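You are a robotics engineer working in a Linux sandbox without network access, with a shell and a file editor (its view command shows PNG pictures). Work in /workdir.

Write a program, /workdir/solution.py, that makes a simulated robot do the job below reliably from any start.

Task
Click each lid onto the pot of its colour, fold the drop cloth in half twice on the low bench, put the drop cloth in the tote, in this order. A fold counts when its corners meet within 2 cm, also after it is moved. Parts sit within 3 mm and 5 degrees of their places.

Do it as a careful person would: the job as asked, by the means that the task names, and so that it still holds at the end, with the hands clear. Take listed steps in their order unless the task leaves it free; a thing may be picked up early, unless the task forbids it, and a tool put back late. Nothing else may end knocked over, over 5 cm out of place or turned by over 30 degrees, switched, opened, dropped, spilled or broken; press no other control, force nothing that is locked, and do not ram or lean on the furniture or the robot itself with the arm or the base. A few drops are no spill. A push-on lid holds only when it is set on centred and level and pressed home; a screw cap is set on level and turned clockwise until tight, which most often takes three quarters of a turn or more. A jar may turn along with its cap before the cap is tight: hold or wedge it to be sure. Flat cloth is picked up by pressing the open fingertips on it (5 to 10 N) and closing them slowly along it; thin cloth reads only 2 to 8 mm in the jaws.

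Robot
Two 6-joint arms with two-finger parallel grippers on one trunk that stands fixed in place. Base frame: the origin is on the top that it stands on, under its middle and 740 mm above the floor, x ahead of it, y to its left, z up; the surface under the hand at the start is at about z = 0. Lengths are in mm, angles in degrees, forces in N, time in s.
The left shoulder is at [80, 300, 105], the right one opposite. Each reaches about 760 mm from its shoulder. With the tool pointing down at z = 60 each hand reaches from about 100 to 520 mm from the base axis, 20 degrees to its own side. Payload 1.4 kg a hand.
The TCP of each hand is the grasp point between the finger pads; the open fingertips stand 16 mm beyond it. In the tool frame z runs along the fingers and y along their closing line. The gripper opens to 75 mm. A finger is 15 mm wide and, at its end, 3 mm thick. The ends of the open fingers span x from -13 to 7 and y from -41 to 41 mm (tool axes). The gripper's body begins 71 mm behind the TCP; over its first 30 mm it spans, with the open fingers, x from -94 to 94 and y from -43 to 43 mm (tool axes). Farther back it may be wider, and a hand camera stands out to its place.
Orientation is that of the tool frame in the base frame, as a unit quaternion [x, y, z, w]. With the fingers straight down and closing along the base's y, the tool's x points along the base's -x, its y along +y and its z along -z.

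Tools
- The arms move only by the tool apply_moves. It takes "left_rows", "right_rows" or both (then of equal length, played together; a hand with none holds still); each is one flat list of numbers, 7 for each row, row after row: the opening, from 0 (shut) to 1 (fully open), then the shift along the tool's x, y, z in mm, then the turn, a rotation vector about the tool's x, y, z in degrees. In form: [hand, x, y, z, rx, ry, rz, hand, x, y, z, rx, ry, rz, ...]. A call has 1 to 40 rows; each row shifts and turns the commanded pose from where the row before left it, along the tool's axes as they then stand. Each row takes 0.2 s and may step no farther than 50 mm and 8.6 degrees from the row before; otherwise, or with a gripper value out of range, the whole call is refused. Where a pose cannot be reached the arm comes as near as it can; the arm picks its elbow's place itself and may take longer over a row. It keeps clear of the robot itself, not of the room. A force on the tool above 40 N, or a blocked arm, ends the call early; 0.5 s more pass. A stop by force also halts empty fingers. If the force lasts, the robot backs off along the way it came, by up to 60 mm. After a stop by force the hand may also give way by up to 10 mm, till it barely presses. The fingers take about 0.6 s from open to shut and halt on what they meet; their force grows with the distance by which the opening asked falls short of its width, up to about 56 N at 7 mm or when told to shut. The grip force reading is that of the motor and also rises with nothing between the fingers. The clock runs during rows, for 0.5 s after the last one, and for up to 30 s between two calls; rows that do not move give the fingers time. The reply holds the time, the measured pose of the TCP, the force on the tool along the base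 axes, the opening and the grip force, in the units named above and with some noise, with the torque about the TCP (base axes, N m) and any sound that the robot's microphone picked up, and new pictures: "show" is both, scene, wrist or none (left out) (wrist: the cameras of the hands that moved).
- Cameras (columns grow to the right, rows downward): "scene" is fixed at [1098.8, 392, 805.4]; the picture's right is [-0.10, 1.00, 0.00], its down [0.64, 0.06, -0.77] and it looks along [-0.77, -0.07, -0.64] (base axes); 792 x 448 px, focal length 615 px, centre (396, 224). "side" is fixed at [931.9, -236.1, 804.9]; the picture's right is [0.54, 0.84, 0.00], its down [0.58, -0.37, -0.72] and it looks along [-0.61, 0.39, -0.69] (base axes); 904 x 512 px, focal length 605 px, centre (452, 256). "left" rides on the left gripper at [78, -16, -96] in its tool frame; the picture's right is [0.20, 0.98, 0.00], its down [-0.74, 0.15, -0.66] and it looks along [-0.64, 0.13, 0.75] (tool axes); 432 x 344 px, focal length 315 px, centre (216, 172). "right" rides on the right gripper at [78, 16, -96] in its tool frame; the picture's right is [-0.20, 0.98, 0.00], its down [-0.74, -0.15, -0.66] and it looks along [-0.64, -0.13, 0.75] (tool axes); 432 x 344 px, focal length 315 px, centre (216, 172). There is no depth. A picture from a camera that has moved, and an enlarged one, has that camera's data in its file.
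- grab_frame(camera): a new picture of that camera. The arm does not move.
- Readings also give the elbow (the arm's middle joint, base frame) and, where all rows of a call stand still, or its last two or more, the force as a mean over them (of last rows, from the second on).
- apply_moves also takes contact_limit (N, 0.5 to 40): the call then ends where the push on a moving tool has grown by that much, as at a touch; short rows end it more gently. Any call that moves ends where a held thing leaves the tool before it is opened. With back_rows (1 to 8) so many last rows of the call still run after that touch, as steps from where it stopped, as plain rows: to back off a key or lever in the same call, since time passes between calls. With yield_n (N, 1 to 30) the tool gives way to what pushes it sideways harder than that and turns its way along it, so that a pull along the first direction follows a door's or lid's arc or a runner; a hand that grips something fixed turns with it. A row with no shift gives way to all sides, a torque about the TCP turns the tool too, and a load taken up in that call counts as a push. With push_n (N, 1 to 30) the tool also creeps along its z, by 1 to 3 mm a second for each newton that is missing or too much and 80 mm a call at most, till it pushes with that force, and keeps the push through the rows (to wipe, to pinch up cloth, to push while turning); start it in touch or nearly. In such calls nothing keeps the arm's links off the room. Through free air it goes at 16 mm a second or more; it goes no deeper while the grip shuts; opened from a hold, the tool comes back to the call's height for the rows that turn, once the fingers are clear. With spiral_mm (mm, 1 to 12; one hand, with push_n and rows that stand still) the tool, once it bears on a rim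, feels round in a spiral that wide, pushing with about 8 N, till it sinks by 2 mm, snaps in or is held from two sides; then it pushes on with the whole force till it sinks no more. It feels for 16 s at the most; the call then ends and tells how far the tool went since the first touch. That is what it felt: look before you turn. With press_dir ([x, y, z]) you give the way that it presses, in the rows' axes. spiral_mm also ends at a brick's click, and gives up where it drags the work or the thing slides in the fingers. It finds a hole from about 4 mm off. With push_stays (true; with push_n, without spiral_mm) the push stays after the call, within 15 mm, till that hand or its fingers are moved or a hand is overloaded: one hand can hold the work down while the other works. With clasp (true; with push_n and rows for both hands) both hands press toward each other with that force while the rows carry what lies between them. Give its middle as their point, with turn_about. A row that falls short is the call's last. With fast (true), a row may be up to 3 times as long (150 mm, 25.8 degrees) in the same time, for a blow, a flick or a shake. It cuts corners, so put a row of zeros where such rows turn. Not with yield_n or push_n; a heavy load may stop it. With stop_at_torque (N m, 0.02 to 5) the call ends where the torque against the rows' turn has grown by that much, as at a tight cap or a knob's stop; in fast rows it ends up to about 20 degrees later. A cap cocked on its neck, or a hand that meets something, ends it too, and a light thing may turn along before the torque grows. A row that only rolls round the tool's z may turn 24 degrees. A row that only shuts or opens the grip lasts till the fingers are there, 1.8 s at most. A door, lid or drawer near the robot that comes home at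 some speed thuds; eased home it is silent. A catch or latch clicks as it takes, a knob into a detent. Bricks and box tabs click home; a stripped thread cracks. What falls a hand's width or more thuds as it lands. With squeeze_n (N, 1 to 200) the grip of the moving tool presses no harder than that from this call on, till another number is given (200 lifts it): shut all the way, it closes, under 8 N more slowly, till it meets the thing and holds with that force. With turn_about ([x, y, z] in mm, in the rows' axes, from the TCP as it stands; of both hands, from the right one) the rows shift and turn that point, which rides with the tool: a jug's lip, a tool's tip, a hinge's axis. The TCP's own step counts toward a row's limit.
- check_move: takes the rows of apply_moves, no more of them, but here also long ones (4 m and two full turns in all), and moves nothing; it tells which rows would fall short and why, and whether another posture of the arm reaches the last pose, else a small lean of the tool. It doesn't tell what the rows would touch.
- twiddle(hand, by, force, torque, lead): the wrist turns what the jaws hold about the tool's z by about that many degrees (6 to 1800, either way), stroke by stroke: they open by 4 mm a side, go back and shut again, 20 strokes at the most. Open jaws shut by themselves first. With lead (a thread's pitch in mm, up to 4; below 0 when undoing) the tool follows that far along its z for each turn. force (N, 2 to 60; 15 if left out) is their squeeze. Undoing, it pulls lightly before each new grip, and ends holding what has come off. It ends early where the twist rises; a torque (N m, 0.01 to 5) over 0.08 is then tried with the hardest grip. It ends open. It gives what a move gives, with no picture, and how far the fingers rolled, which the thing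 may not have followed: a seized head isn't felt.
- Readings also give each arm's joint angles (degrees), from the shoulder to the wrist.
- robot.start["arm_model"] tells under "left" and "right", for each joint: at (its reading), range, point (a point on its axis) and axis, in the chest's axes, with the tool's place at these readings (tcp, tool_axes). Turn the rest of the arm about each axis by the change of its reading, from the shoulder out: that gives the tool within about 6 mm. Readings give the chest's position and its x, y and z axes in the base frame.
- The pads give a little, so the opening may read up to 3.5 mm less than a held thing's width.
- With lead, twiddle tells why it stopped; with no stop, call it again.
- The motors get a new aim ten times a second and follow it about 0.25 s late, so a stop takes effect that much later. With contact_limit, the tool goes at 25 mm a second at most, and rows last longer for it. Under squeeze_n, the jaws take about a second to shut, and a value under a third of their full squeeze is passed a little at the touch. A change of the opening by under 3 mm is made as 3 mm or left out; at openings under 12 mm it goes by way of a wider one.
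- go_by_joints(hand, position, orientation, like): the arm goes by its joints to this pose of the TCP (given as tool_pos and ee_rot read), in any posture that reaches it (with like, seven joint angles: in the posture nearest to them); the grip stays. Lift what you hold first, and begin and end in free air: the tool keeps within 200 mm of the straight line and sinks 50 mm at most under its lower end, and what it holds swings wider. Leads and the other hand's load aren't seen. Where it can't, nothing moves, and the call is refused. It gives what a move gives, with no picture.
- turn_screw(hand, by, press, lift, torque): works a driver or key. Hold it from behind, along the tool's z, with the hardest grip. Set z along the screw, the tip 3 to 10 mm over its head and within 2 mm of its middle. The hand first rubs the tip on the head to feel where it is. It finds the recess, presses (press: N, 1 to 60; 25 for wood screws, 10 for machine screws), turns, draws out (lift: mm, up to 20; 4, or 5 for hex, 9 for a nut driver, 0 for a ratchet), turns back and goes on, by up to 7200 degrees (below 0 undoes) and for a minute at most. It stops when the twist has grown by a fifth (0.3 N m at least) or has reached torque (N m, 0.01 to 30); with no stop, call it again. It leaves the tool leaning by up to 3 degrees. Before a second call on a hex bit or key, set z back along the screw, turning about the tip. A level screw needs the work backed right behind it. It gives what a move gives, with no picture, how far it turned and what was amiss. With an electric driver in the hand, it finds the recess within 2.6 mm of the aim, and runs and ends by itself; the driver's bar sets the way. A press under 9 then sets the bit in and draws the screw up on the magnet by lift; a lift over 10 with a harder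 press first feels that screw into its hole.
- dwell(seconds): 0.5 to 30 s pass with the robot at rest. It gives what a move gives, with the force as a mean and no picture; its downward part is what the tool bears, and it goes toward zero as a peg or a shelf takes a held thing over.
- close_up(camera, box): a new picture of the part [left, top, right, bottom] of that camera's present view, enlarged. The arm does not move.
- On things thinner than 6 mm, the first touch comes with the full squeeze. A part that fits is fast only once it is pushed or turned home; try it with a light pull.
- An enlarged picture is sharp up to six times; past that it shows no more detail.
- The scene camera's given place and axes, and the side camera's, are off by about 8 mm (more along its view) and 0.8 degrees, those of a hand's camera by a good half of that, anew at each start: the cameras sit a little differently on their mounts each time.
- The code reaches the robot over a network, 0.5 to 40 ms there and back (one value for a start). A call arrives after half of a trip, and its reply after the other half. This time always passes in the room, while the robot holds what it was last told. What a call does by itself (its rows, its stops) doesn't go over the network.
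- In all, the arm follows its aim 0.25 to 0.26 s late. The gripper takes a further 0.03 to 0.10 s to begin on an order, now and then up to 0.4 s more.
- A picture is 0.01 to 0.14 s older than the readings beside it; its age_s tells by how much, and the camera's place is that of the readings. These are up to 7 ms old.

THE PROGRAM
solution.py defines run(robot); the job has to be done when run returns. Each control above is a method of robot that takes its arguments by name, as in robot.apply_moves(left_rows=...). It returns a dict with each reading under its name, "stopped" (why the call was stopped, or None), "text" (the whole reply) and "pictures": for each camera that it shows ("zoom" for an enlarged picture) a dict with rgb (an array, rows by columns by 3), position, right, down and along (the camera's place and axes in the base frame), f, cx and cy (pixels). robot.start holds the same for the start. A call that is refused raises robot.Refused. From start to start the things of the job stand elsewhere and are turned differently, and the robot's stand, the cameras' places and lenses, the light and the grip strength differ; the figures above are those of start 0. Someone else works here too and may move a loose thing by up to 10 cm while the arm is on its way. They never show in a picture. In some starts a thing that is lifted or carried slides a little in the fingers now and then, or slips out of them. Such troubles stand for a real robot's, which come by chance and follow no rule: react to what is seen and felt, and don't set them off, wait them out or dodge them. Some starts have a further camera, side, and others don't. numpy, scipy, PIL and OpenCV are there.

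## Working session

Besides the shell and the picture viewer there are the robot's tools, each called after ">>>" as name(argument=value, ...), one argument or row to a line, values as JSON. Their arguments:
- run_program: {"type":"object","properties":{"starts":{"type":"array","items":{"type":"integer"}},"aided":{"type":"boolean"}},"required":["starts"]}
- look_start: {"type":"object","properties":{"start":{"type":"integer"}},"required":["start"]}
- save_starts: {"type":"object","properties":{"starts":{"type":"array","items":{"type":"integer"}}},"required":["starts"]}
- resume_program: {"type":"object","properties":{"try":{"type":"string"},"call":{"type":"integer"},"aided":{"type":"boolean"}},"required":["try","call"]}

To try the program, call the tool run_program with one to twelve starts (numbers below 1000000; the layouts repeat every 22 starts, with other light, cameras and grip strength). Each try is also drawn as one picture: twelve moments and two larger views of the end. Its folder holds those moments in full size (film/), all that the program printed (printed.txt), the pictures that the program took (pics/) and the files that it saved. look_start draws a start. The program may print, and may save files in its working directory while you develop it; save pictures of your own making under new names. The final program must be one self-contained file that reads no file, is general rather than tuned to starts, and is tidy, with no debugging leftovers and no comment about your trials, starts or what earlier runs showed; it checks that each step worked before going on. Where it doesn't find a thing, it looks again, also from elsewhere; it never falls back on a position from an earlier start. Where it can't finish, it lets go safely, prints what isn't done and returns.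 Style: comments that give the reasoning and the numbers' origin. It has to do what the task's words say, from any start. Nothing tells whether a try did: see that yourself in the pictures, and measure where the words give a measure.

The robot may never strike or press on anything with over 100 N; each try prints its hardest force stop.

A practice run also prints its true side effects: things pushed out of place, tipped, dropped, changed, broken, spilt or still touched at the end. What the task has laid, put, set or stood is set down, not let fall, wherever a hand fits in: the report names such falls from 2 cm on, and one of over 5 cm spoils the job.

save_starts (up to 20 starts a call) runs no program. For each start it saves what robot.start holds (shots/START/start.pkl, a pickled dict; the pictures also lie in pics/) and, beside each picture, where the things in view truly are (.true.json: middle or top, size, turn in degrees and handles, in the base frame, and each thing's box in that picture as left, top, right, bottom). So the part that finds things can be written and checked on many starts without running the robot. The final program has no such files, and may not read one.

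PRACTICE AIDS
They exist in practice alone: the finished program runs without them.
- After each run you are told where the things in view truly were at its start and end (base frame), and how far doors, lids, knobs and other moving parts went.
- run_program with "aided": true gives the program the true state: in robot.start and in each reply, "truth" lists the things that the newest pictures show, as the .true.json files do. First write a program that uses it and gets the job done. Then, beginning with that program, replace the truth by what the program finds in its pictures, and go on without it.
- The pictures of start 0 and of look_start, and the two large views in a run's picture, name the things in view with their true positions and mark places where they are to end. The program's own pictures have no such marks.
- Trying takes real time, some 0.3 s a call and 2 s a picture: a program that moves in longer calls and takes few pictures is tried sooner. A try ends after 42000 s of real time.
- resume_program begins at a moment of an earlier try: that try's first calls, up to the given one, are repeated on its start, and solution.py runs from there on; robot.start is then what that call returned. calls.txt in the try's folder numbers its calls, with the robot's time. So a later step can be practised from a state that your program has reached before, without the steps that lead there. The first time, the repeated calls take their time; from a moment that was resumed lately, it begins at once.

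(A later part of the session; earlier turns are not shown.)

View /workdir/view/a.png

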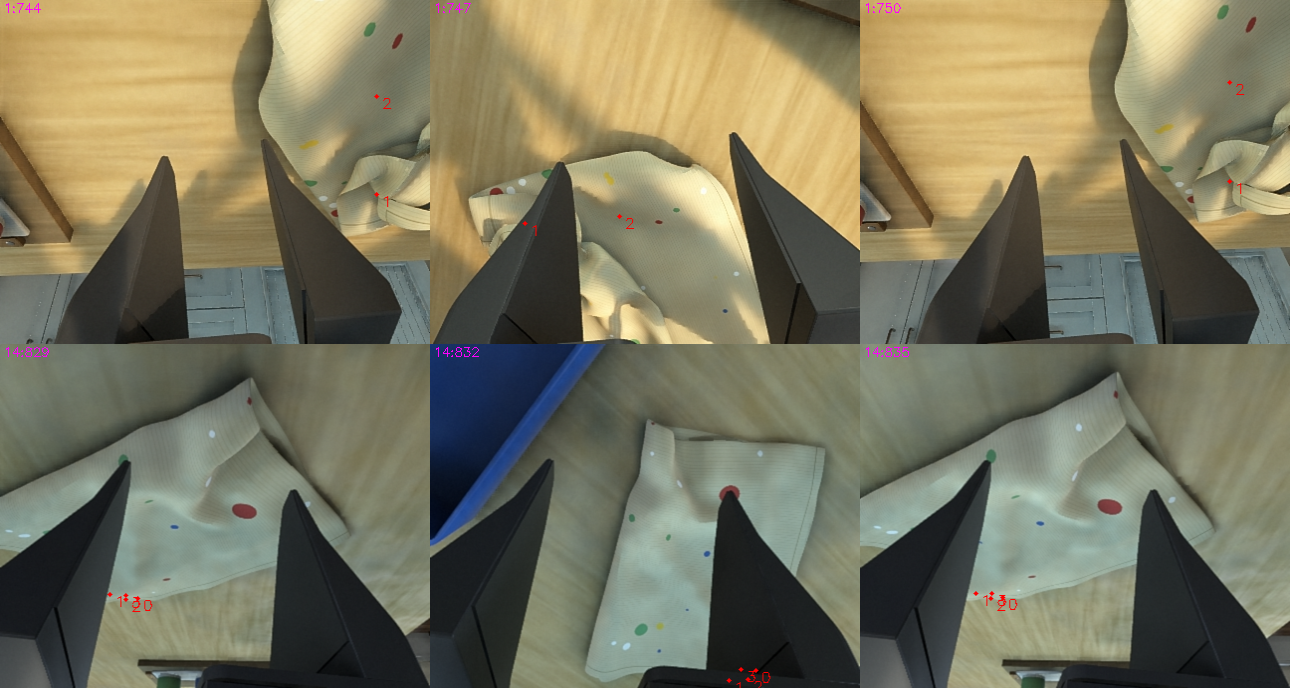

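```bash
cd /workdir; cp -r src bak/src_103b; cat > /tmp/e2.py <<'EOF'
from sub import sub, between
# -- route: solid things alone as well
sub('b_motion.py','''        self.things = []  # each has a method distance(points)
''','''        self.things, self.cloth = [], []  # each has a method distance(points)
''')
sub('b_motion.py','''        for thing in self.things:
            if thing not in ignore:''','''        for thing in self.things + self.cloth:
            if thing not in ignore:''')
sub('b_motion.py','''        things, self.things = self.things, self.things + cloth
        try:
            return move()
        finally:
            self.things = things
''','''        self.cloth = cloth
        try:
            return move()
        finally:
            self.cloth = []
''')
sub('b_motion.py','''            if (wide_enough(self.clearance(arm, path), way)
                    and wide_enough(self.gap_between(arm, path), way)):''','''            # A hand that starts within the cloth must keep its gap to hard things all the same.
            if (wide_enough(self.clearance(arm, path), way)
                    and wide_enough(self.clearance(arm, path, ignore=self.cloth), way)
                    and wide_enough(self.gap_between(arm, path), way)):''')

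# -- pinches
between('h_spread.py','class Pinch:','class Hold:','''@dataclass
class Pinch:
    """A way to pinch a corner. The middle of the open fingertips comes down at inset along its
    bisector; let go, the corner comes to lie at held from them. Before the jaws shut, the outer
    fingertip alone may sweep inward."""

    inset: float
    opening: float
    held: float
    layers: int = 1
    yaw: float = 0.0
    tilt: float = 0.0
    shift: object = 0.0
    sweep: float = 0.0

    def place(self, corner):
        return corner.place + self.inset * along(corner.inward) + self.shift

    def tilted(self, tool, corner):
        return from_rotvec(np.cross(along(corner.inward), UP) * self.tilt) @ tool

    def variants(self):
        """The fingertips' true tilt and place are a little off, so each new try differs."""
        for tilt, deeper in ((0, 0), (3, 0), (-2, 4), (5, -3), (3, 8)):
            yield replace(self, tilt=self.tilt + tilt * DEG, inset=self.inset + deeper,
                          held=self.held + deeper / 2)


def scoop(inset, layers=1, yaw=0.0):
    """The fingertips stand on the bench to both sides of the corner. That gets all that lies
    there, but can crush a single corner for good."""
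    return Pinch(inset, 2 * inset + 17, inset, layers, yaw)


def nip(layers, side, shift=0.0):
    """One fingertip stands on the cloth, 32 mm in and higher by its thickness; the other pushes
    the corner up to it. Such a corner drops flat again. On two layers the outer one has to bear
    on the bench to get both, and the inner one to stand still, or it would shift the top layer."""
    tilt, sweep = (2, 0) if layers == 1 else (8, 28)
    return Pinch(11.5, 41, 16 + 3 * layers, layers, side * 90 * DEG, tilt * DEG, shift, sweep)


''')
sub('h_spread.py','''    def __init__(self, arm, corner, pinch):
        self.neat, self.fit = corner.flat, False
''','''    def __init__(self, arm, corner, pinch, time):
        self.neat, self.fit, self.time = corner.flat, False, time
''')
sub('h_spread.py','''        return tool, self.chart(self.hand_shot(arm), corner.place, 80, 0.75)
''','''        return tool, self.chart(self.hand_shot(arm), corner.place, 80, 0.75, 1 if pinch.layers == 1 else 4)
''')
sub('h_spread.py','''        if (self.room_for_fingers(place, tool, arm.opening) > 8 and self.press_on(arm, place, tool, 7)
                and self.shut_on_cloth(arm, 7, pinch.sweep * along(corner.inward))):
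            arm.hold = Hold(arm, corner, pinch)
''','''        # Empty jaws read 0, a single layer about 1.5 mm.
        force, least = 10 if pinch.sweep else 7, 0.6 * pinch.layers
        if (self.room_for_fingers(place, tool, arm.opening) > 8 and self.press_on(arm, place, tool, force)
                and self.shut_on_cloth(arm, force, pinch.sweep * along(corner.inward)) >= least):
            arm.hold = Hold(arm, corner, pinch, self.reply["clock"])
''')
sub('f_hands.py','''    def shut_on_cloth(self, arm, force, sweep):
''','''    def shut_on_cloth(self, arm, force, sweep):
        """Gives the width at which the jaws have halted."""
''')
sub('f_hands.py','''        return arm.opening >= 0.6  # empty jaws read 0, a single layer about 1.5 mm
''','''        return arm.opening
''')
between('h_spread.py','    def by_hold(self):','    # -- the cloth as it lies','''    def by_age(self):
        """The arms, first the one with no hold or the older one."""
        return sorted(self.arms, key=lambda arm: arm.hold.time if arm.hold else -1)

    def regroup(self, last):
        """After a setback the newer hold is kept for the next attempt, but not for many."""
        for arm in self.arms:
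            if arm.opening < 0.4:
                arm.hold = None
        for arm in (arm for arm in self.by_age() if arm.hold):
            arm.hold.setbacks += 1
            if last or self.other(arm).hold or arm.hold.setbacks > 1 + arm.hold.neat:
                self.put_down(arm)

''')
sub('h_spread.py','''        self.carry({arm: [arm.tip + 45 * UP * (arm.tip[2] < 400), goal] for arm, goal in goals.items()},
''','''        self.carry({arm: [arm.tip + 60 * UP * (arm.tip[2] < 400) + 0.12 * (goal - arm.tip), goal]
                    for arm, goal in goals.items()},
''')
between('h_spread.py','    def take_flap(self, taker, span):',None,'''    def regrip(self, taker, holds, inward, wanted):
        """Drags a hanging corner onto the bench, where it lies flat; one hand lets go and takes
        it. holds: how far across and up from that corner each hand is. Tells whether the corner
        that it has got is the wanted one."""
        frame = self.plan_flap(taker, holds, inward)
        (back, high), (ahead, low) = FLAP_WAY
        above = np.clip(ALOFT - max(up for _, up in holds.values()), high, high + 50)
        self.carry({arm: [frame(back, across, up + above)] for arm, (across, up) in holds.items()},
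                   speed=200, rest=2, ease=GENTLY)
        self.carry({arm: [frame(back + 1, across, up + high), frame(ahead, across, max(up + low, 50))]
                    for arm, (across, up) in holds.items()}, speed=170)
        self.carry({arm: self.way_to_rest(arm, frame, across) for arm, (across, _) in holds.items()
                    if arm is taker or arm.tip[2] > 230})
        see(self, 'flaps')
        self.let_go([taker])
        way = 1 if taker is self.near else -1
        places = [frame(-25), frame(80, -70 * way), frame(0, 110 * way), frame(-90, -50 * way),
                  frame(60, 210 * way)]
        corner = self.take_corner(taker, places, lambda corner: wanted(corner, frame))
        if not corner:
            raise Trouble("no corner of the cloth lies flat")
        note('landed', frame.measure(corner.place), wanted(corner, frame))
        return wanted(corner, frame)

    def take_flap(self, taker, span):
        """The hands hold about a diagonal. One changes to the corner that a short edge joins to
        the other's. Raising the taker lifts the other corners off the bench, and brings the far
        hand nearer."""
        keeper, way = self.other(taker), 1 if taker is self.near else -1
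        angle = np.arccos(np.clip(SHORT / (span + 30), SHORT / DIAGONAL, 0.77))
        tilt, length = (8 if taker is self.near else 20) * DEG, SHORT - 25  # a round ridge
        holds = {keeper: length * np.array([-way * np.cos(angle - tilt), np.sin(angle - tilt)])}
        holds[taker] = holds[keeper] + (span - 25) * np.array([way * np.cos(tilt), np.sin(tilt)])
        self.regrip(taker, holds, way * (angle - tilt - 45 * DEG), lambda corner, _: (
            norm(corner.place - taker.dropped) > 110 and norm(corner.place - keeper.tip) < SHORT + 25))

    def take_lower_corner(self, taker, span):
        """The hands hold a short edge. A fit one changes to the corner at the end of its long
        edge. Laid down, that one shows its other face, so the new hold is fit as well."""
        way = 1 if taker is self.far else -1
        holds = {taker: (0, LONG - 11), self.other(taker): (way * max(span - 15, 230), LONG - 11)}
        meant = self.regrip(taker, holds, way * 45 * DEG,
                            lambda corner, frame: norm(corner.place - frame(20)) < 130)
        taker.hold.fit = meant

    def leave_hanging(self, arm):
        """Lowers this hand's end of the cloth toward where it will hang from the other, and lets go."""
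        keeper = self.other(arm)
        way = arm.tip - keeper.tip
        self.carry({arm: [keeper.tip + 0.7 * way - min(0.7 * norm(way), 250) * UP]})
        self.let_go([arm])

    def take_short_edge(self):
        """From the cloth as it lies or is held to its hanging untwisted by a short edge. The hands
        change corners in turn; their span tells each time what they have got."""
        if not any(arm.hold for arm in self.arms):
            self.take_any_end()
            see(self, 'end')
        flapped = False
        for _ in range(12):
            older, newer = self.by_age()
            if older.hold:
                least = np.clip(norm(older.tip - newer.tip) - 50, 250, 420)
            else:
                least = np.clip(self.take_tail(newer) - 130, 230, 450)
                older, newer = newer, older
                see(self, 'tail %d' % least)
            span = self.stretch(least)
            short = span < SHORT + 50
            if flapped:
                newer.hold.fit = short
                older.hold.fit &= span > SHORT - 25  # else it has some cloth folded in
            see(self, 'span %d' % span)
            fit = [arm for arm in self.arms if short and arm.hold.fit]
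            flapped = span > 400 and not flapped
            if len(fit) == 2:
                return
            if fit:
                self.take_lower_corner(fit[0], span)
            elif flapped:
                self.take_flap(older, span)
            else:
                self.leave_hanging(older)
        raise Trouble("the cloth does not open out")
''')

# -- charts past the held cloth
sub('g_chart.py','''    def at(self, image, points):
''','''    def hide(self, place, way):
        """Leaves out what is seen past a thing that begins at this place and runs this way."""
        passing = self.places + (self.shot.place - self.places) * place[2] / self.shot.place[2]
        self.seen &= (passing - place) @ way < 0
        self.cloth *= self.seen

    def at(self, image, points):
''')
between('i_fold.py','    def left_behind(self, arm, corner):','    def span_of(self, width):','''    def chart_below(self, arm, corner, half, jutting):
        """The view of a corner from a hand that holds cloth inward of it, jutting out of the jaws."""
        chart = self.chart(self.hand_shot(arm), corner.place, half, 0.9)
        chart.hide(arm.tip - jutting * along(corner.inward), along(corner.inward))
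        return chart

    def has_both_layers(self, arm, corner):
        """Raises a pinch, inward so that it draws at nothing. If a layer still lies there, the
        other one is laid back on it."""
        inward, tip = along(corner.inward), arm.tip
        self.carry({arm: [tip + 30 * UP + 45 * inward]}, speed=80)
        chart = self.chart_below(arm, corner, 70, 28)
        offsets = chart.places - corner.place
        wedge = offsets @ inward > np.abs(offsets @ np.cross(UP, inward)) - 8
        note('behind', chart.cloth[wedge].sum() * chart.step ** 2, 'of', chart.seen[wedge].sum())
        if chart.cloth[wedge].sum() * chart.step ** 2 < 100:
            return True
        self.carry({arm: [at_height(tip, 18), at_height(tip, 7)]}, speed=50, rest=1)
        self.let_go([arm], 45)
        return False

    def approach_stack(self, arm, corner, pinch, **options):
        """Brings the open fingers over a corner that lies about there. Gives it as seen, and
        their attitude."""
        for _ in range(4):
            tool, chart = self.approach(arm, corner, pinch, **options)
            seen = chart.stack(corner, 40)
            if seen and norm(seen.place - corner.place) < 25:
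                return seen, tool
            if not seen:
                self.set_jaws({arm: JAW})
                shot = self.look_at(arm, corner.place, corner.inward, self.drapes(50))
                seen = shot and self.chart(shot, corner.place, 170).stack(corner, 105)
            corner = seen or corner
        raise Trouble("a corner of the cloth is not in sight")

    def take_stack(self, arm, corner, pinch, loose=False, **options):
        """Pinches all the layers at a corner, which may be loose ones. Gives the corner as seen."""
        for variant in pinch.variants():
            corner, tool = self.approach_stack(arm, corner, variant, **options)
            if self.close_on(arm, corner, variant, tool) and (not loose or self.has_both_layers(arm, corner)):
                return corner
        raise Trouble("a corner of the cloth is not to be had")

    def find_lower_corners(self, frame, width, span):
        """The hands creep back toward the lower edge till their cameras have its corners from
        close by."""
        found = {}
        for ahead, up in ((75, 50), (50, 35), (35, 25)):
            self.carry_edge(Frames(frame(0, OFFSET), frame.yaw, frame.side), width, span, [(ahead, up)], speed=80)
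            shifts = []
            for arm in self.arms:
                expected = self.corner_of(arm, frame, width)
                corner = self.chart_below(arm, expected, 115, 8).stack(expected, 45 if found else 70)
                note('lower', arm.name, expected.place, corner)
                if corner:
                    shifts.append(corner.place - expected.place)
                if corner and corner.hemmed:
                    found[arm] = corner
            if shifts:
                frame = Frames(frame.origin + np.mean(shifts, 0), frame.yaw, frame.side)
            if len(found) == 2 and ahead < 60:
                break
        return found

''')
sub('i_fold.py','''        self.carry_edge(frame, width, span, [(back + 3, hang + high), (ahead, hang + low),
                                             (0.55 * hang, 0.5 * hang)], sags, speed=130)
        shots = [self.look_back(arm, frame, width) for arm in (self.far, self.near)]
        charts = [self.chart(shot, frame(50, width / 2), width / 2 + 130, 2.5) for shot in shots if shot]
        see(self, 'half')
        return fit_edge(charts, frame, width)
''','''        for stops in ([(back + 3, hang + high), (ahead, hang + low), (0.55 * hang, 0.5 * hang)],
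                      [(0.38 * hang, 0.28 * hang)]):
            self.carry_edge(frame, width, span, stops, sags, speed=130)
            shots = [self.look_back(arm, frame, width) for arm in (self.far, self.near)]
            laid = fit_edge([self.chart(shot, frame(50, width / 2), width / 2 + 130, 2.5)
                             for shot in shots if shot], frame, width)
            if laid:
                break
        see(self, 'half')
        return laid
''')
sub('i_fold.py','''                over = Frames(laid(0, OFFSET), laid.yaw, laid.side)
                self.carry_edge(over, width, span, [(0.5 * hang, 0.45 * hang), (0.3 * hang, 0.26 * hang)],
                                speed=130)
                lower = self.find_lower_corners(over, width, span)
                missed += [arm for arm in arms if arm not in lower]
                if max(map(missed.count, arms)) > 3:
''','''                stops = [(0.5 * hang, 0.45 * hang), (0.3 * hang, 0.26 * hang)]
                self.carry_edge(Frames(laid(0, OFFSET), laid.yaw, laid.side), width, span,
                                stops[int(laid.measure(self.near.tip)[0] < 0.4 * hang):], speed=130)
                lower = self.find_lower_corners(laid, width, span)
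                missed += [arm for arm in arms if arm not in lower]
                if max(map(missed.count, arms)) > 1:
''')
sub('i_fold.py','''        # A hold that is twisted after all folds its side of the cloth over.
''','''        # Either that hold is twisted after all, or the corner below it has a lasting crease.
''')
between('i_fold.py','    def set_down_on(self, lower, shift=0.0):','        for arm, tip in tips(7).items():','''    def set_down_on(self, lower, shift):
        """Lets the held corners go onto these, set off by the shift."""
        def tips(up):
            return {arm: c.place + turn(2, c.inward) @ arm.hold.inset + shift + up * UP
                    for arm, c in lower.items()}

        for up in (18, 9):
            self.carry({arm: [tip] for arm, tip in tips(up).items()}, speed=50, rest=1)
''')
sub('i_fold.py','between, layered=True, spread=15)','between, loose=True, spread=15)')
sub('j_stow.py','scoop(26, np.pi * back), layered=True, spread=20)','scoop(26, 4, np.pi * back), spread=20)')
EOF
PYTHONPATH=. python3 /tmp/e2.py; sed -n 1,45p src/a_core.py; grep -n "by_hold\|left_behind\|self\.cloth\b" src/*.py dev/mock.py exp/*.py *.sh | cut -c1-140
```

```text
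import itertools
from contextlib import suppress
from functools import cached_property, lru_cache

import cv2
import numpy as np
from scipy.ndimage import binary_fill_holes, map_coordinates, maximum_filter1d
from scipy.spatial.transform import Rotation

# ----------------------------------------------------------------------------
# Geometry (mm and radians; base frame, the bench top is z = 0)
# ----------------------------------------------------------------------------

DEG = np.pi / 180
UP = np.array([0.0, 0.0, 1.0])
DOWN = np.diag([-1.0, 1.0, -1.0])  # tool axes: fingers down, closing along y


class Trouble(Exception):
    """A step has not worked; the text says why."""


# The errors of numpy and OpenCV tell that a search has come up empty.
SETBACKS = (Trouble, ValueError, IndexError, cv2.error)


def unit(v):
    v = np.asarray(v, float)
    return v / np.maximum(np.linalg.norm(v, axis=-1, keepdims=True), 1e-9)


def norm(v):
    return np.linalg.norm(v, axis=-1)


def turn(axis, angle):
    """Rotation matrices about coordinate axis 0, 1 or 2."""
    angle = np.asarray(angle, float)
    i, j = (axis + 1) % 3, (axis + 2) % 3
    m = np.zeros(angle.shape + (3, 3))
    m[..., axis, axis] = 1
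    m[..., i, i] = m[..., j, j] = np.cos(angle)
    m[..., j, i] = np.sin(angle)
    m[..., i, j] = -np.sin(angle)
    return m
src/b_motion.py:44:        self.things, self.cloth = [], []  # each has a method distance(points)
src/b_motion.py:59:        for thing in self.things + self.cloth:
src/b_motion.py:239:        self.cloth = cloth
src/b_motion.py:243:            self.cloth = []
src/b_motion.py:276:                    and wide_enough(self.clearance(arm, path, ignore=self.cloth), way)
src/g_chart.py:73:        self.cloth = np.clip((self.pale - 0.05) / 0.12, 0, 1) * self.seen
src/g_chart.py:93:        self.cloth *= self.seen
src/g_chart.py:110:                steps = (self.at(self.cloth, inner) - self.at(self.cloth, outer)) * seen
src/g_chart.py:112:                sides.append(steps.sum(1) / (seen.sum(1) + 1.2) - 0.3 * self.at(self.cloth, beyond).mean(1))
src/g_chart.py:165:        cloth = (self.cloth > 0.5).astype(np.uint8)
dev/mock.py:50:wrap_(Stower,'left_behind',lambda *a:False);wrap_(Stower,'cloth_on_rim',lambda *a:0)
exp/n1.py:17:    note('behind',m.left_behind(near,c));see(m,'up',near,c,False)
```

```bash
cd /workdir; cat dev/mock.py | cut -c1-220; cat stat.sh
```

```text
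"""mock.py RUN..: runs the cloth part of src on an ideal robot with made-up sight, to catch slips of the pen"""
import sys,os,pickle,traceback
from pl import *
from lib import *
import lib
V=os.environ.get('V')
lib.note=(lambda *a:print(*a)) if V else (lambda *a: print(*a) if a[0] in('TROUBLE',) else None)
lib.traceback=traceback
exec(open('/workdir/src/z_run.py').read(),lib.__dict__)
class Fake:
    class Refused(Exception): pass
    def __init__(s,m):
        s.r=dict(m.reply,text='',stopped=None);s.m=m;s.span=[590,470,590,330,590,330];s.truth=None
    def pic(s,name):
        if name in s.m.wide:
            w=s.m.wide[name];p,a=w.told
        else:
            arm=getattr(s.m,name);w=s.m.mounts[arm];R=Rotation.from_quat(s.r[name+'_ee_rot']).as_matrix()
            p=s.r[name+'_tool_pos']+R@w.mount[0];a=w.mount[1]@R.T
        return dict(rgb=w.rgb,f=w.f,cx=w.centre[0],cy=w.centre[1],position=p,right=a[0],down=a[1],along=a[2])
    def apply_moves(s,show=None,**k):
        r=s.r=dict(s.r,pictures={})
        for h in('left','right'):
            if h+'_rows' in k:
                rows=np.reshape(k[h+'_rows'],(-1,7));assert np.isfinite(rows).all() and len(rows)<=40
                p=np.array(r[h+'_tool_pos']);R=Rotation.from_quat(r[h+'_ee_rot']).as_matrix()
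                for row in rows: p=p+R@row[1:4];R=R@from_rotvec(row[4:]*DEG)
                r[h+'_tool_pos']=p;r[h+'_ee_rot']=Rotation.from_matrix(R).as_quat();r[h+'_opening']=max(rows[-1,0]*75,2.2);r[h+'_force']=np.zeros(3)
                if show: r['pictures'][h]=s.pic(h)
        r['clock']+=.2*len(rows)+.5
        return r
    def grab_frame(s,camera): return dict(s.r,pictures={camera:s.pic(camera)})
    def close_up(s,camera,box): return dict(s.r,pictures={'zoom':s.pic(camera)})
    def go_by_joints(s,**k): return s.r
Arm.friction=lambda s,q:np.zeros(np.shape(q))+1e-9
lib.BACKLASH=1e-9
def good(p,way):
    c=Corner(p,way);c.hems=np.ones(2)*.03;c.straight=1;return c
def stack(s,e,reach): _stack(s,e,reach);return good(e.place,e.inward)
def corners(s,near,reach,inward,spread): _corners(s,near,20,inward,0);return [good(near,inward)]
_stack,_corners=Chart.stack,Chart.corners
Chart.stack,Chart.corners=stack,corners
lib.cloth_places=lambda ch:square_round(ch[0].places.mean((0,1)),70,3,1.)
_fit=lib.fit_edge
lib.fit_edge=lambda ch,f,w:f
def wrap_(cls,name,result):
    old=getattr(cls,name)
    def new(s,*a,**k): return result(s,old(s,*a,**k),*a)
    setattr(cls,name,new)
wrap_(Stower,'left_behind',lambda *a:False);wrap_(Stower,'cloth_on_rim',lambda *a:0)
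wrap_(Stower,'stretch',lambda s,*a:s.robot.span.pop(0) if s.robot.span else 330)
Stower.find_tote=lambda s,a:True
if os.path.exists('/workdir/dev/mock_more.py'): exec(open('/workdir/dev/mock_more.py').read())
for run in sys.argv[1:]:
    m=state(run,lib.Stower,'lids');m.robot=Fake(m)
    for a in m.arms: a.aim=a.reading.copy();a.lead[:]=0;a.wound=np.zeros(6);a.push=np.zeros(3)
    lib.PATIENCE=m.reply['clock']+300
    t=time.time();print(run,lib.put_cloth_away(m),'clock %.0f cpu %.0f'%(m.reply['clock'],time.time()-t),flush=True)
    for a in m.arms: a.hold=Hold(a,Corner(a.tip,0),scoop(20));a.opening=2
    m.regroup(True)
# dev build that never gives an attempt up, goes on folding anew, and stops hard at a clock limit
cd /workdir; (cat exp/lab_two.py; sed 's/^def run(robot)/def run0(robot)/' src/z_run.py; cat <<F
LIMIT=${1:-1900};PATIENCE=9999;LIDS=${2:-1}
class Over(BaseException): pass
_take2=Mover.take
def take2(s,r):
    _take2(s,r)
    if r['clock']>LIMIT: raise Over
Mover.take=take2
Folder.begin_anew=lambda s,why:note('WOULD',why)
def main(robot):
    m=Stower(robot)
    try:
        m.survey()
        if LIDS: print(m.fit_lids())
        save(m,'lids')
        while m.reply['clock']<LIMIT-450: note('RESULT',put_cloth_away(m))
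    except Over: print('limit')
F
) | sh mk.sh
```

```bash
cd /workdir; cat > /tmp/e3.py <<'EOF'
from sub import sub, between
sub('a_core.py','from functools import','from dataclasses import dataclass, replace\nfrom functools import')
sub('i_fold.py','''        corner = self.measure_stack(arm, corner, layers)
        if corner.gap > allowed:
''','''        before = corner
        corner = self.measure_stack(arm, corner, layers)
        note('before', (before.place - corner.place) @ turn(2, corner.inward))
        if corner.gap > allowed:
''')
EOF
PYTHONPATH=. python3 /tmp/e3.py
sed -i "s/wrap_(Stower,'left_behind',lambda \*a:False)/wrap_(Stower,'has_both_layers',lambda *a:True)/; s/s.span=\[590,470,590,330,590,330\]/s.span=[350,590,470,590,330,590,330]/; s/max(rows\[-1,0\]\*75,2.2)/max(rows[-1,0]*75,2.6)/" dev/mock.py
cat >> dev/mock_more.py <<'EOF'
_hide=Chart.hide
def hide(s,*a): _hide(s,*a);s.cloth*=0
Chart.hide=hide
EOF
cat dev/mock_more.py; python3 build.py exp/util.py; cd dev; (timeout 550 python3 mock.py 103_start9 103_start1 103_start3 103_start6 > /tmp/m1.txt 2>&1 &  timeout 550 python3 mock.py 103_start14 103_start15 103_start16 103_start21 > /tmp/m2.txt 2>&1; wait); cut -c1-200 /tmp/m1.txt /tmp/m2.txt | head -60
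```

```text
_top=Chart.top_corner;TOPS=itertools.cycle([3,16,3,None,12,3,14,3])
def top(s,o):
    _top(s,o);t=next(TOPS);return t and t*along(o.inward+.5)
Chart.top_corner=top
def fp(s,e): _fp(s,e);return e
_fp=Stower.find_packet;Stower.find_packet=fp
_hide=Chart.hide
def hide(s,*a): _hide(s,*a);s.cloth*=0
Chart.hide=hide
TROUBLE the left hand finds no room over the cloth 
103_start9 ['the cloth is not folded and stowed: the left hand finds no room over the cloth'] clock 954 cpu 31
Traceback (most recent call last):
  File "/workdir/dev/mock.py", line 59, in <module>
    for a in m.arms: a.hold=Hold(a,Corner(a.tip,0),scoop(20));a.opening=2
                            ~~~~^^^^^^^^^^^^^^^^^^^^^^^^^^^^^
TypeError: Hold.__init__() missing 1 required positional argument: 'time'
103_start14 [] clock 1089 cpu 36
Traceback (most recent call last):
  File "/workdir/dev/mock.py", line 59, in <module>
    for a in m.arms: a.hold=Hold(a,Corner(a.tip,0),scoop(20));a.opening=2
                            ~~~~^^^^^^^^^^^^^^^^^^^^^^^^^^^^^
TypeError: Hold.__init__() missing 1 required positional argument: 'time'
```

```bash
cd /workdir/dev; sed -i 's/scoop(20));a.opening=2/scoop(20),1);a.opening=2/' mock.py; (V=1 timeout 550 python3 mock.py 103_start9 103_start1 103_start3 103_start6 > /tmp/m1.txt 2>&1 &  V=1 timeout 550 python3 mock.py 103_start15 103_start16 103_start21 > /tmp/m2.txt 2>&1; wait); grep -hE "^103|TROUBLE|Error" /tmp/m1.txt /tmp/m2.txt | cut -c1-200; grep -B14 -m1 TROUBLE /tmp/m1.txt | cut -c1-220
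```

```text
TROUBLE the left hand finds no room over the cloth 
103_start9 ['the cloth is not folded and stowed: the left hand finds no room over the cloth'] clock 954 cpu 31
103_start1 [] clock 929 cpu 38
103_start3 [] clock 969 cpu 39
TROUBLE the cloth's tail is not to be had 
TROUBLE the cloth's tail is not to be had 
TROUBLE the cloth's tail is not to be had 
103_start6 [] clock 1202 cpu 61
103_start15 [] clock 961 cpu 34
TROUBLE the cloth's tail is not to be had 
TROUBLE the cloth's tail is not to be had 
TROUBLE the cloth's tail is not to be had 
103_start16 ["the cloth is not folded and stowed: the cloth's tail is not to be had"] clock 596 cpu 31
103_start21 [] clock 970 cpu 36
pat left [ 9. -0. -6.] [0. 0. 0.]
carry {'left': array([315., 350.,  46.])} gap 44.29950562150101 clear [41]
carry {'left': array([315., 350., 110.]), 'right': array([537., 272., 110.])} gap 39.96680064110427 clear [74, 45]
stack 0.2867422277925009 Corner([288. 393.] in 284 angle 90 straight 0.00 hems [-0.  0.]) expected [309. 360.   1.]
stack -0.09715923664937313 Corner([315. 374.] in 290 angle 90 straight 0.00 hems [-0.  1.]) expected [309. 360.   1.]
top fit 0.2241102011403631 []
before [0. 0. 0.]
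packet 5.515022893116797 50 [389. 277.   0.] 65.46000000000001 expected [405. 244.   0.] 75.00000000000001
room 2.625 2.625 [0 0 0]
stack 0.3107771023128041 Corner([488.  88.] in 100 angle 90 straight 0.00 hems [-0. -1.]) expected [502. 128.   1.]
pinch left Corner([502. 128.] in 120 angle 90 straight 1.00 hems [3. 3.]) yaw -260.0 lean 19.999999999999993
pressed [-18.  13. -28.] [0. 0. 0.] level 4.331392406189374
shut [487. 150.   1.] 2.6 0.0
way [[487.0, 150.0, 15.0], [536.0, 161.0, 28.0], [581.0, 183.0, 28.0], [619.0, 215.0, 28.0], [649.0, 255.0, 28.0], [667.0, 302.0, 28.0], [674.0, 351.0, 28.0], [669.0, 401.0, 28.0], [652.0, 448.0, 28.0], [623.0, 489.0, 28
TROUBLE the left hand finds no room over the cloth 
```

```bash
cd /workdir; cat > /tmp/e4.py <<'EOF'
from sub import sub, between
sub('j_stow.py','''class Stower(Folder):
''','''def trail(tip, tail, stops):
    """Where the cloth's tail is at each of the hand's next stops."""
    tails = []
    for stop in stops:
        for tip in np.linspace(tip, stop, 10):
            tail = tip + HITCH * unit(at_height(tail - tip, 0))
        tails.append(tail)
    return np.array(tails)


class Stower(Folder):
''')
sub('j_stow.py','''        return stops

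    # -- over the rim''','''        return np.array(stops)

    def leading_yaw(self, corner, tote):
        """Whether the hand faces the cloth or away from it: as the way winds up its wrist less."""
        tail = corner.place + HITCH * along(corner.inward)
        stops = self.way_to_tote(corner.place, tail, tote)
        rolls = heading(trail(corner.place, tail, stops) - stops) - heading(stops - self.stower.base)
        return min((0, np.pi), key=lambda yaw: np.abs(wrap(rolls + yaw)).max())

    # -- over the rim''')
sub('j_stow.py','''        tip, postures = arm.tip, [arm.q]
        for stop in stops:
            for tip in np.linspace(tip, stop, 10):
                tail = tip + HITCH * unit(at_height(tail - tip, 0))
            postures.append(self.upright(arm, stop, heading(tail - tip) + arm.hold.yaw, postures[-1]))
''','''        postures = [arm.q]
        for stop, tail in zip(stops, trail(arm.tip, tail, stops)):
            postures.append(self.upright(arm, stop, heading(tail - stop) + arm.hold.yaw, postures[-1]))
''')
sub('j_stow.py','''        # The hand faces away from its base when it is over the tote.
        back = along(corner.inward) @ (tote(*WAY_IN[0]) - arm.base) < 0
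        corner = self.take_stack(arm, corner, scoop(26, 4, np.pi * back), spread=20)
''','''        corner = self.take_stack(arm, corner, scoop(26, 4, self.leading_yaw(corner, tote)), spread=20)
''')
EOF
PYTHONPATH=. python3 /tmp/e4.py;  python3 build.py exp/util.py; cd dev; (V=1 timeout 550 python3 mock.py 103_start9 103_start1 103_start3 > /tmp/m1.txt 2>&1 &  V=1 timeout 550 python3 mock.py 103_start15 103_start14 103_start21 > /tmp/m2.txt 2>&1; wait); grep -hE "^103|TROUBLE|Error|^clear|^room" /tmp/m1.txt /tmp/m2.txt | cut -c1-200; grep -h -B3 "^way" /tmp/m1.txt /tmp/m2.txt | grep pinch | cut -c1-150
```

```text
room 2.625 2.625 [0 0 0]
clear 31.807513191381418
clear 13.858308227930102
103_start9 [] clock 1003 cpu 39
room 4.158259024167696 4.158259024167696 [0 0 0]
clear 19.884703575344574
clear 16.592900919945762
103_start1 [] clock 914 cpu 39
room 3.25 3.25 [0 0 0]
clear 31.38293585981284
clear 13.556091847552217
103_start3 [] clock 969 cpu 38
room 2.625 2.625 [0 0 0]
clear 31.708697241319754
clear 12.345886873038834
103_start15 [] clock 961 cpu 40
room 2.3327804292920264 2.3327804292920264 [0 0 0]
clear 29.251914916279198
clear 16.795242551577022
103_start14 [] clock 1074 cpu 48
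room 2.625 2.625 [0 0 0]
clear 31.758177330823997
clear 13.119870565743053
103_start21 [] clock 964 cpu 40
pinch left Corner([502. 128.] in 120 angle 90 straight 1.00 hems [3. 3.]) yaw -59.99999999999998 lean 10.000000000000012
pinch left Corner([440.  84.] in -100 angle 90 straight 1.00 hems [3. 3.]) yaw -90.00000000000001 lean 14.999999999999995
pinch left Corner([476.   4.] in 115 angle 90 straight 1.00 hems [3. 3.]) yaw -64.99999999999999 lean 19.999999999999993
pinch left Corner([482. 111.] in 120 angle 90 straight 1.00 hems [3. 3.]) yaw -59.99999999999998 lean 10.000000000000012
pinch left Corner([471.  81.] in -105 angle 90 straight 1.00 hems [3. 3.]) yaw -105.00000000000003 lean 10.000000000000012
pinch left Corner([492. 118.] in 120 angle 90 straight 1.00 hems [3. 3.]) yaw -59.99999999999998 lean 10.000000000000012
```

```bash
cd /workdir/dev; cat > low2.py <<'EOF'
"""masked against plain look for the lower corners"""
from kept import *
import re,collections
cnt=collections.Counter();errs=collections.defaultdict(list)
for pat in sys.argv[1:]:
    S={s.call:s for s in shots(pat) if s.hand and s.name.split(':')[0]==pat.replace('_start','/')}
    tips={}
    for l in open('/workdir/runs/%s/notes.txt'%pat):
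        if ': carry' in l:
            for a,v in re.findall(r"'(\w+)': array\(\[([^]]*)\]",l): tips[a]=np.array([float(x) for x in v.split(',')])
        m=re.match(r'(\d+): lower (\w+) \[([^]]*)\] (.*)',l)
        if m and int(m[1]) in S:
            s=S[int(m[1])];arm=m[2];p=np.array(m[3].split(),float);tip=tips[arm];o=tips['left' if arm=='right' else 'right']
            if tip[2]<28: continue
            e=heading(o-tip);inw=e+(np.pi/4 if arm=='left' else -np.pi/4)
            ex=Corner(p,inw);res=[]
            for mask,reach in((0,45),(1,45),(1,70)):
                ch=Chart(s,at_height(p,0),115 if mask else 90,lambda q:99+0*q[...,0],.9)
                if mask: ch.hide(tip-8*along(inw),along(inw))
                c=ch.stack(ex,reach);low=s.corners[s.corners[:,2]<15]
                d=norm((low-c.place)[:,:2]).min() if c and len(low) else 99
                r='none' if not c else ('hem' if c.hemmed else 'plain')+('+' if d<12 else '-')
                cnt[int(tip[2]),mask,reach,r]+=1
                if r=='hem+': errs[int(tip[2]),mask,reach].append(d)
for k in sorted({k[:3] for k in cnt}): print(k,{r:cnt[k+(r,)] for r in('hem+','hem-','plain+','plain-','none')},np.mean(errs[k]).round(1))
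EOF
timeout 560 python3 low2.py 103_start1 103_start3 103_start6 103_start14 103_start21 103_start16 2>&1 | tail -12 | cut -c1-200
```

```text
Traceback (most recent call last):
  File "/workdir/dev/low2.py", line 15, in <module>
    e=heading(o-tip);inw=e+(np.pi/4 if arm=='left' else -np.pi/4)
      ^^^^^^^
NameError: name 'heading' is not defined
```

```bash
cd /workdir/dev; sed -i 's/^from kept import \*/from lib import *\nfrom kept import */' low2.py; timeout 560 python3 low2.py 103_start1 103_start3 103_start6 103_start14 103_start21 103_start16 2>&1 | tail -12 | cut -c1-200
```

```text
stack 0.6520437330168262 Corner([330.  499.9] in -65 angle 90 straight 0.00 hems [0. 3.]) expected [320.7 496.3   1. ]
stack 0.5841250388499369 Corner([331.2 500.3] in -68 angle 90 straight 0.00 hems [0. 3.]) expected [320.7 496.3   1. ]
stack 0.5766570991577185 Corner([331.8 500.6] in -70 angle 90 straight 0.00 hems [0. 3.]) expected [320.7 496.3   1. ]
stack 0.8912851257005356 Corner([230.1 156.9] in 32 angle 90 straight 0.00 hems [3. 3.]) expected [233.1 169.2   1. ]
stack 0.9077642095916255 Corner([230.4 156.4] in 32 angle 90 straight 0.00 hems [3. 3.]) expected [233.1 169.2   1. ]
stack 0.9095668698315053 Corner([230.7 156.3] in 33 angle 90 straight 0.00 hems [3. 3.]) expected [233.1 169.2   1. ]
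(30, 0, 45) {'hem+': 14, 'hem-': 8, 'plain+': 5, 'plain-': 15, 'none': 12} 5.9
(30, 1, 45) {'hem+': 5, 'hem-': 6, 'plain+': 11, 'plain-': 9, 'none': 23} 5.9
(30, 1, 70) {'hem+': 5, 'hem-': 5, 'plain+': 11, 'plain-': 10, 'none': 23} 5.9
(50, 0, 45) {'hem+': 17, 'hem-': 12, 'plain+': 9, 'plain-': 5, 'none': 23} 5.4
(50, 1, 45) {'hem+': 13, 'hem-': 12, 'plain+': 9, 'plain-': 6, 'none': 26} 5.3
(50, 1, 70) {'hem+': 13, 'hem-': 13, 'plain+': 12, 'plain-': 8, 'none': 20} 5.4
```

```bash
cd /workdir/dev; cat > low3.py <<'EOF'
from lib import *
import lib
lib.note=lambda *a:0
from kept import *
import re
ims=[]
for pat in sys.argv[1:]:
    S={s.call:s for s in shots(pat) if s.hand and s.name.split(':')[0]==pat.replace('_start','/')}
    tips={}
    for l in open('/workdir/runs/%s/notes.txt'%pat):
        if ': carry' in l:
            for a,v in re.findall(r"'(\w+)': array\(\[([^]]*)\]",l): tips[a]=np.array([float(x) for x in v.split(',')])
        m=re.match(r'(\d+): lower (\w+) \[([^]]*)\] (.*)',l)
        if m and int(m[1]) in S:
            s=S[int(m[1])];arm=m[2];p=np.array(m[3].split(),float);tip=tips[arm];o=tips['left' if arm=='right' else 'right']
            if tip[2]<28: continue
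            e=heading(o-tip);inw=e+(np.pi/4 if arm=='left' else -np.pi/4)
            ex=Corner(p,inw);res=[]
            for mask in(0,1):
                ch=Chart(s,at_height(p,0),100,lambda q:99+0*q[...,0],.9)
                if mask: ch.hide(tip-8*along(inw),along(inw))
                res.append(ch.stack(ex,45))
            h=[bool(c and c.hemmed) for c in res]
            if h[0]!=h[1] or h[0] and norm(res[0].place-res[1].place)>3:
                im=s.rgb.copy()
                for u in s.pixel(ch.places[::6,::6][ch.seen[::6,::6]]).astype(int): im[min(u[1],343),min(u[0],431)]=(0,0,255)
                for c,col in zip(res,((0,255,0),(255,255,0))):
                    if c: cv2.circle(im,tuple(int(x) for x in s.pixel(c.place)),5,col,1)
                for u in s.pixel(s.corners):
                    if np.abs(u).max()<3000: cv2.circle(im,tuple(int(x) for x in u),2,(255,0,0),-1)
                ims.append(label(cv2.resize(im[:280],(378,245),interpolation=cv2.INTER_AREA),s.name[4:]+arm[0]+' %d %s'%(tip[2],h)))
print(len(ims));sheet(ims[:12],4,'/workdir/view/a.png')
EOF
timeout 560 python3 low3.py 103_start1 103_start3 103_start6 103_start14 103_start21 103_start16 2>&1 | tail -3 | cut -c1-200
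```

```text
16
```

View /workdir/view/a.png

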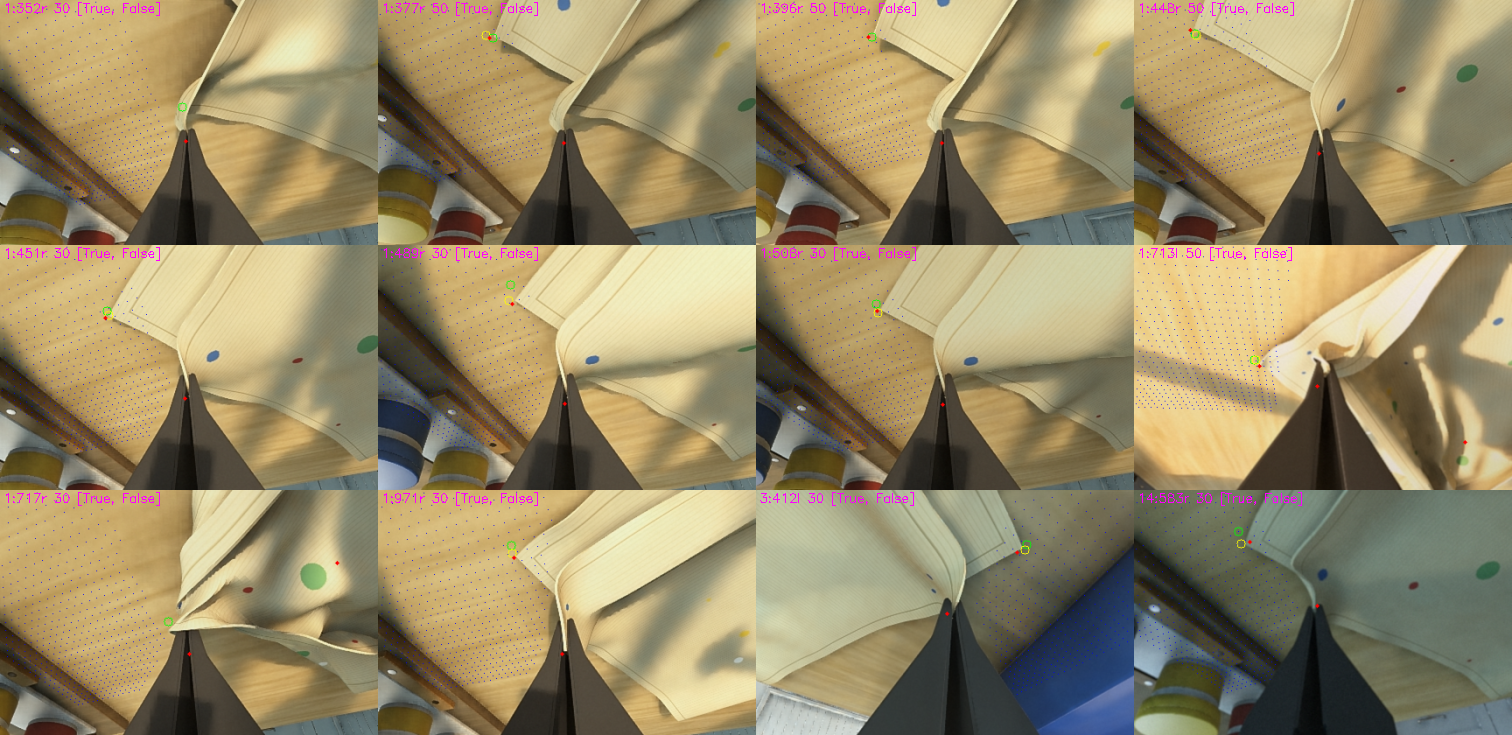

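```bash
cd /workdir; cat > /tmp/e5.py <<'EOF'
from sub import sub, between
sub('g_chart.py','''0.12, 0, 1) * self.seen
''','''0.12, 0, 1) * self.seen
        self.bare = self.seen  # where an outline on the bench can be told
''')
sub('g_chart.py','''        """Leaves out what is seen past a thing that begins at this place and runs this way."""
''','''        """Leaves out the outline of cloth that hangs from this place and runs this way."""
''')
sub('g_chart.py','''        self.seen &= (passing - place) @ way < 0
        self.cloth *= self.seen
''','''        self.bare = self.seen & ((passing - place) @ way < 0)
        self.cloth *= self.bare
''')
sub('g_chart.py','seen = self.at(self.seen, inner) * self.at(self.seen, outer)','seen = self.at(self.bare, inner) * self.at(self.bare, outer)')
EOF
PYTHONPATH=. python3 /tmp/e5.py;  python3 build.py exp/util.py; cd dev; sed -i 's/^from kept import \*/import lib;lib.note=lambda *a:0\nfrom kept import */' low2.py;  timeout 560 python3 low2.py 103_start1 103_start3 103_start6 103_start14 103_start21 103_start16 2>&1 | tail -12 | cut -c1-200; sed -n 1,40p kept.py | cut -c1-200
```

```text
(30, 0, 45) {'hem+': 14, 'hem-': 8, 'plain+': 5, 'plain-': 15, 'none': 12} 5.9
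(30, 1, 45) {'hem+': 10, 'hem-': 6, 'plain+': 6, 'plain-': 9, 'none': 23} 4.7
(30, 1, 70) {'hem+': 10, 'hem-': 5, 'plain+': 6, 'plain-': 10, 'none': 23} 4.7
(50, 0, 45) {'hem+': 17, 'hem-': 12, 'plain+': 9, 'plain-': 5, 'none': 23} 5.4
(50, 1, 45) {'hem+': 15, 'hem-': 11, 'plain+': 7, 'plain-': 7, 'none': 26} 5.1
(50, 1, 70) {'hem+': 15, 'hem-': 14, 'plain+': 10, 'plain-': 7, 'none': 20} 5.1
import sys,glob,pickle,numpy as np,cv2
sys.path.insert(0,'/workdir/dev')
import lib
from cam import sheet
np.set_printoptions(precision=1,suppress=True,linewidth=170)
def shots(pat):
    out=[]
    for f in sorted(glob.glob('/workdir/runs/'+pat+'*/kept.pkl')):
        h=open(f,'rb')
        while True:
            try: d=pickle.load(h)
            except EOFError: break
            s=lib.Shot.__new__(lib.Shot);s.__dict__.update(d);s.size=np.array(s.rgb.shape[1::-1])
            s.hidden=np.unpackbits(d['hidden'])[:s.size.prod()].reshape(s.rgb.shape[:2]);s.name=f.split('/')[-2].replace('_start','/')+':%d'%s.call
            out.append(s)
    return out
def label(im,t): cv2.putText(im,t,(3,12),0,.42,(255,0,255),1);return im
```

```bash
cd /workdir/dev; sed -i "s/^                if r=='hem+': errs/                if r=='hem-' and reach==70: print(s.name,arm,int(tip[2]),c,(low-c.place)[norm((low-c.place)[:,:2]).argmin()] if len(low) else s.corners[:,2])\n&/" low2.py;  timeout 560 python3 low2.py 103_start1 103_start3 103_start6 103_start14 103_start21 103_start16 2>&1 | head -20 | cut -c1-200
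```

```text
103/3:462 right 50 Corner([237.5  87.3] in 20 angle 90 straight 0.00 hems [3. 3.]) [12.5 -4.3  2. ]
103/3:465 right 30 Corner([238.4  86.4] in 24 angle 90 straight 0.00 hems [3. 3.]) [11.6 -4.4  2. ]
103/6:715 left 50 Corner([287.8 -25.1] in -34 angle 90 straight 0.00 hems [3.  2.8]) [  36.2 -342.9    6. ]
103/6:718 left 30 Corner([289.8 -25.1] in -34 angle 90 straight 0.00 hems [3. 3.]) [  30.2 -342.9    6. ]
103/6:734 left 50 Corner([313.2 -23.1] in -34 angle 90 straight 0.00 hems [3. 3.]) [  35.8 -342.9    6. ]
103/6:753 left 50 Corner([294.  -49.9] in -28 angle 90 straight 0.00 hems [3. 3.]) [  71.  -337.1    6. ]
103/6:766 left 50 Corner([291.9 -30.4] in -31 angle 90 straight 0.00 hems [3.  2.7]) [  55.1 -340.6    6. ]
103/6:785 left 50 Corner([299.9 -15. ] in -34 angle 90 straight 0.00 hems [3. 3.]) [  48.1 -343.     5. ]
103/6:788 left 30 Corner([299.5 -17.6] in -30 angle 90 straight 0.00 hems [3. 3.]) [  47.5 -340.4    5. ]
103/6:843 right 50 Corner([ 349.4 -377.4] in 68 angle 90 straight 0.00 hems [3.  1.5]) [-6.4 10.4  7. ]
103/14:422 left 50 Corner([291.5 -78.8] in 1 angle 90 straight 0.00 hems [3.  2.5]) [ 9.5 17.8 13. ]
103/14:441 left 50 Corner([266.8 -84.4] in -1 angle 90 straight 0.00 hems [2.7 1.9]) [ 196.2 -138.6    0. ]
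103/14:460 left 50 Corner([274.2 -88.7] in -2 angle 90 straight 0.00 hems [3.  2.5]) [ 192.8 -157.3    0. ]
103/14:479 left 50 Corner([265.3 -86.3] in -1 angle 90 straight 0.00 hems [3.  2.3]) [ 195.7 -156.7    0. ]
103/14:579 left 50 Corner([272.4 -56.9] in -14 angle 90 straight 0.00 hems [3. 3.]) [10.6  8.9 13. ]
103/14:582 left 30 Corner([273.1 -59.6] in -12 angle 90 straight 0.00 hems [3. 3.]) [ 9.9 11.6 13. ]
103/14:631 left 50 Corner([232.5  -8.8] in -19 angle 90 straight 0.00 hems [3. 3.]) [9.5 8.8 6. ]
103/14:634 left 30 Corner([231.9 -10.7] in -19 angle 90 straight 0.00 hems [3. 3.]) [10.1 10.7  6. ]
103/14:650 left 50 Corner([231.3 -50.4] in -12 angle 90 straight 0.00 hems [3. 3.]) [9.7 8.4 3. ]
(30, 0, 45) {'hem+': 14, 'hem-': 8, 'plain+': 5, 'plain-': 15, 'none': 12} 5.9
```

```bash
cd /workdir; cp -r src bak/src_104; (cd dev; timeout 300 python3 mock.py 103_start3 | cut -c1-200); sh stat.sh 1800; df -h /workdir | tail -1
```

```text
103_start3 [] clock 969 cpu 36
/dev/vda        252G  9.4G   72G  12% /
```

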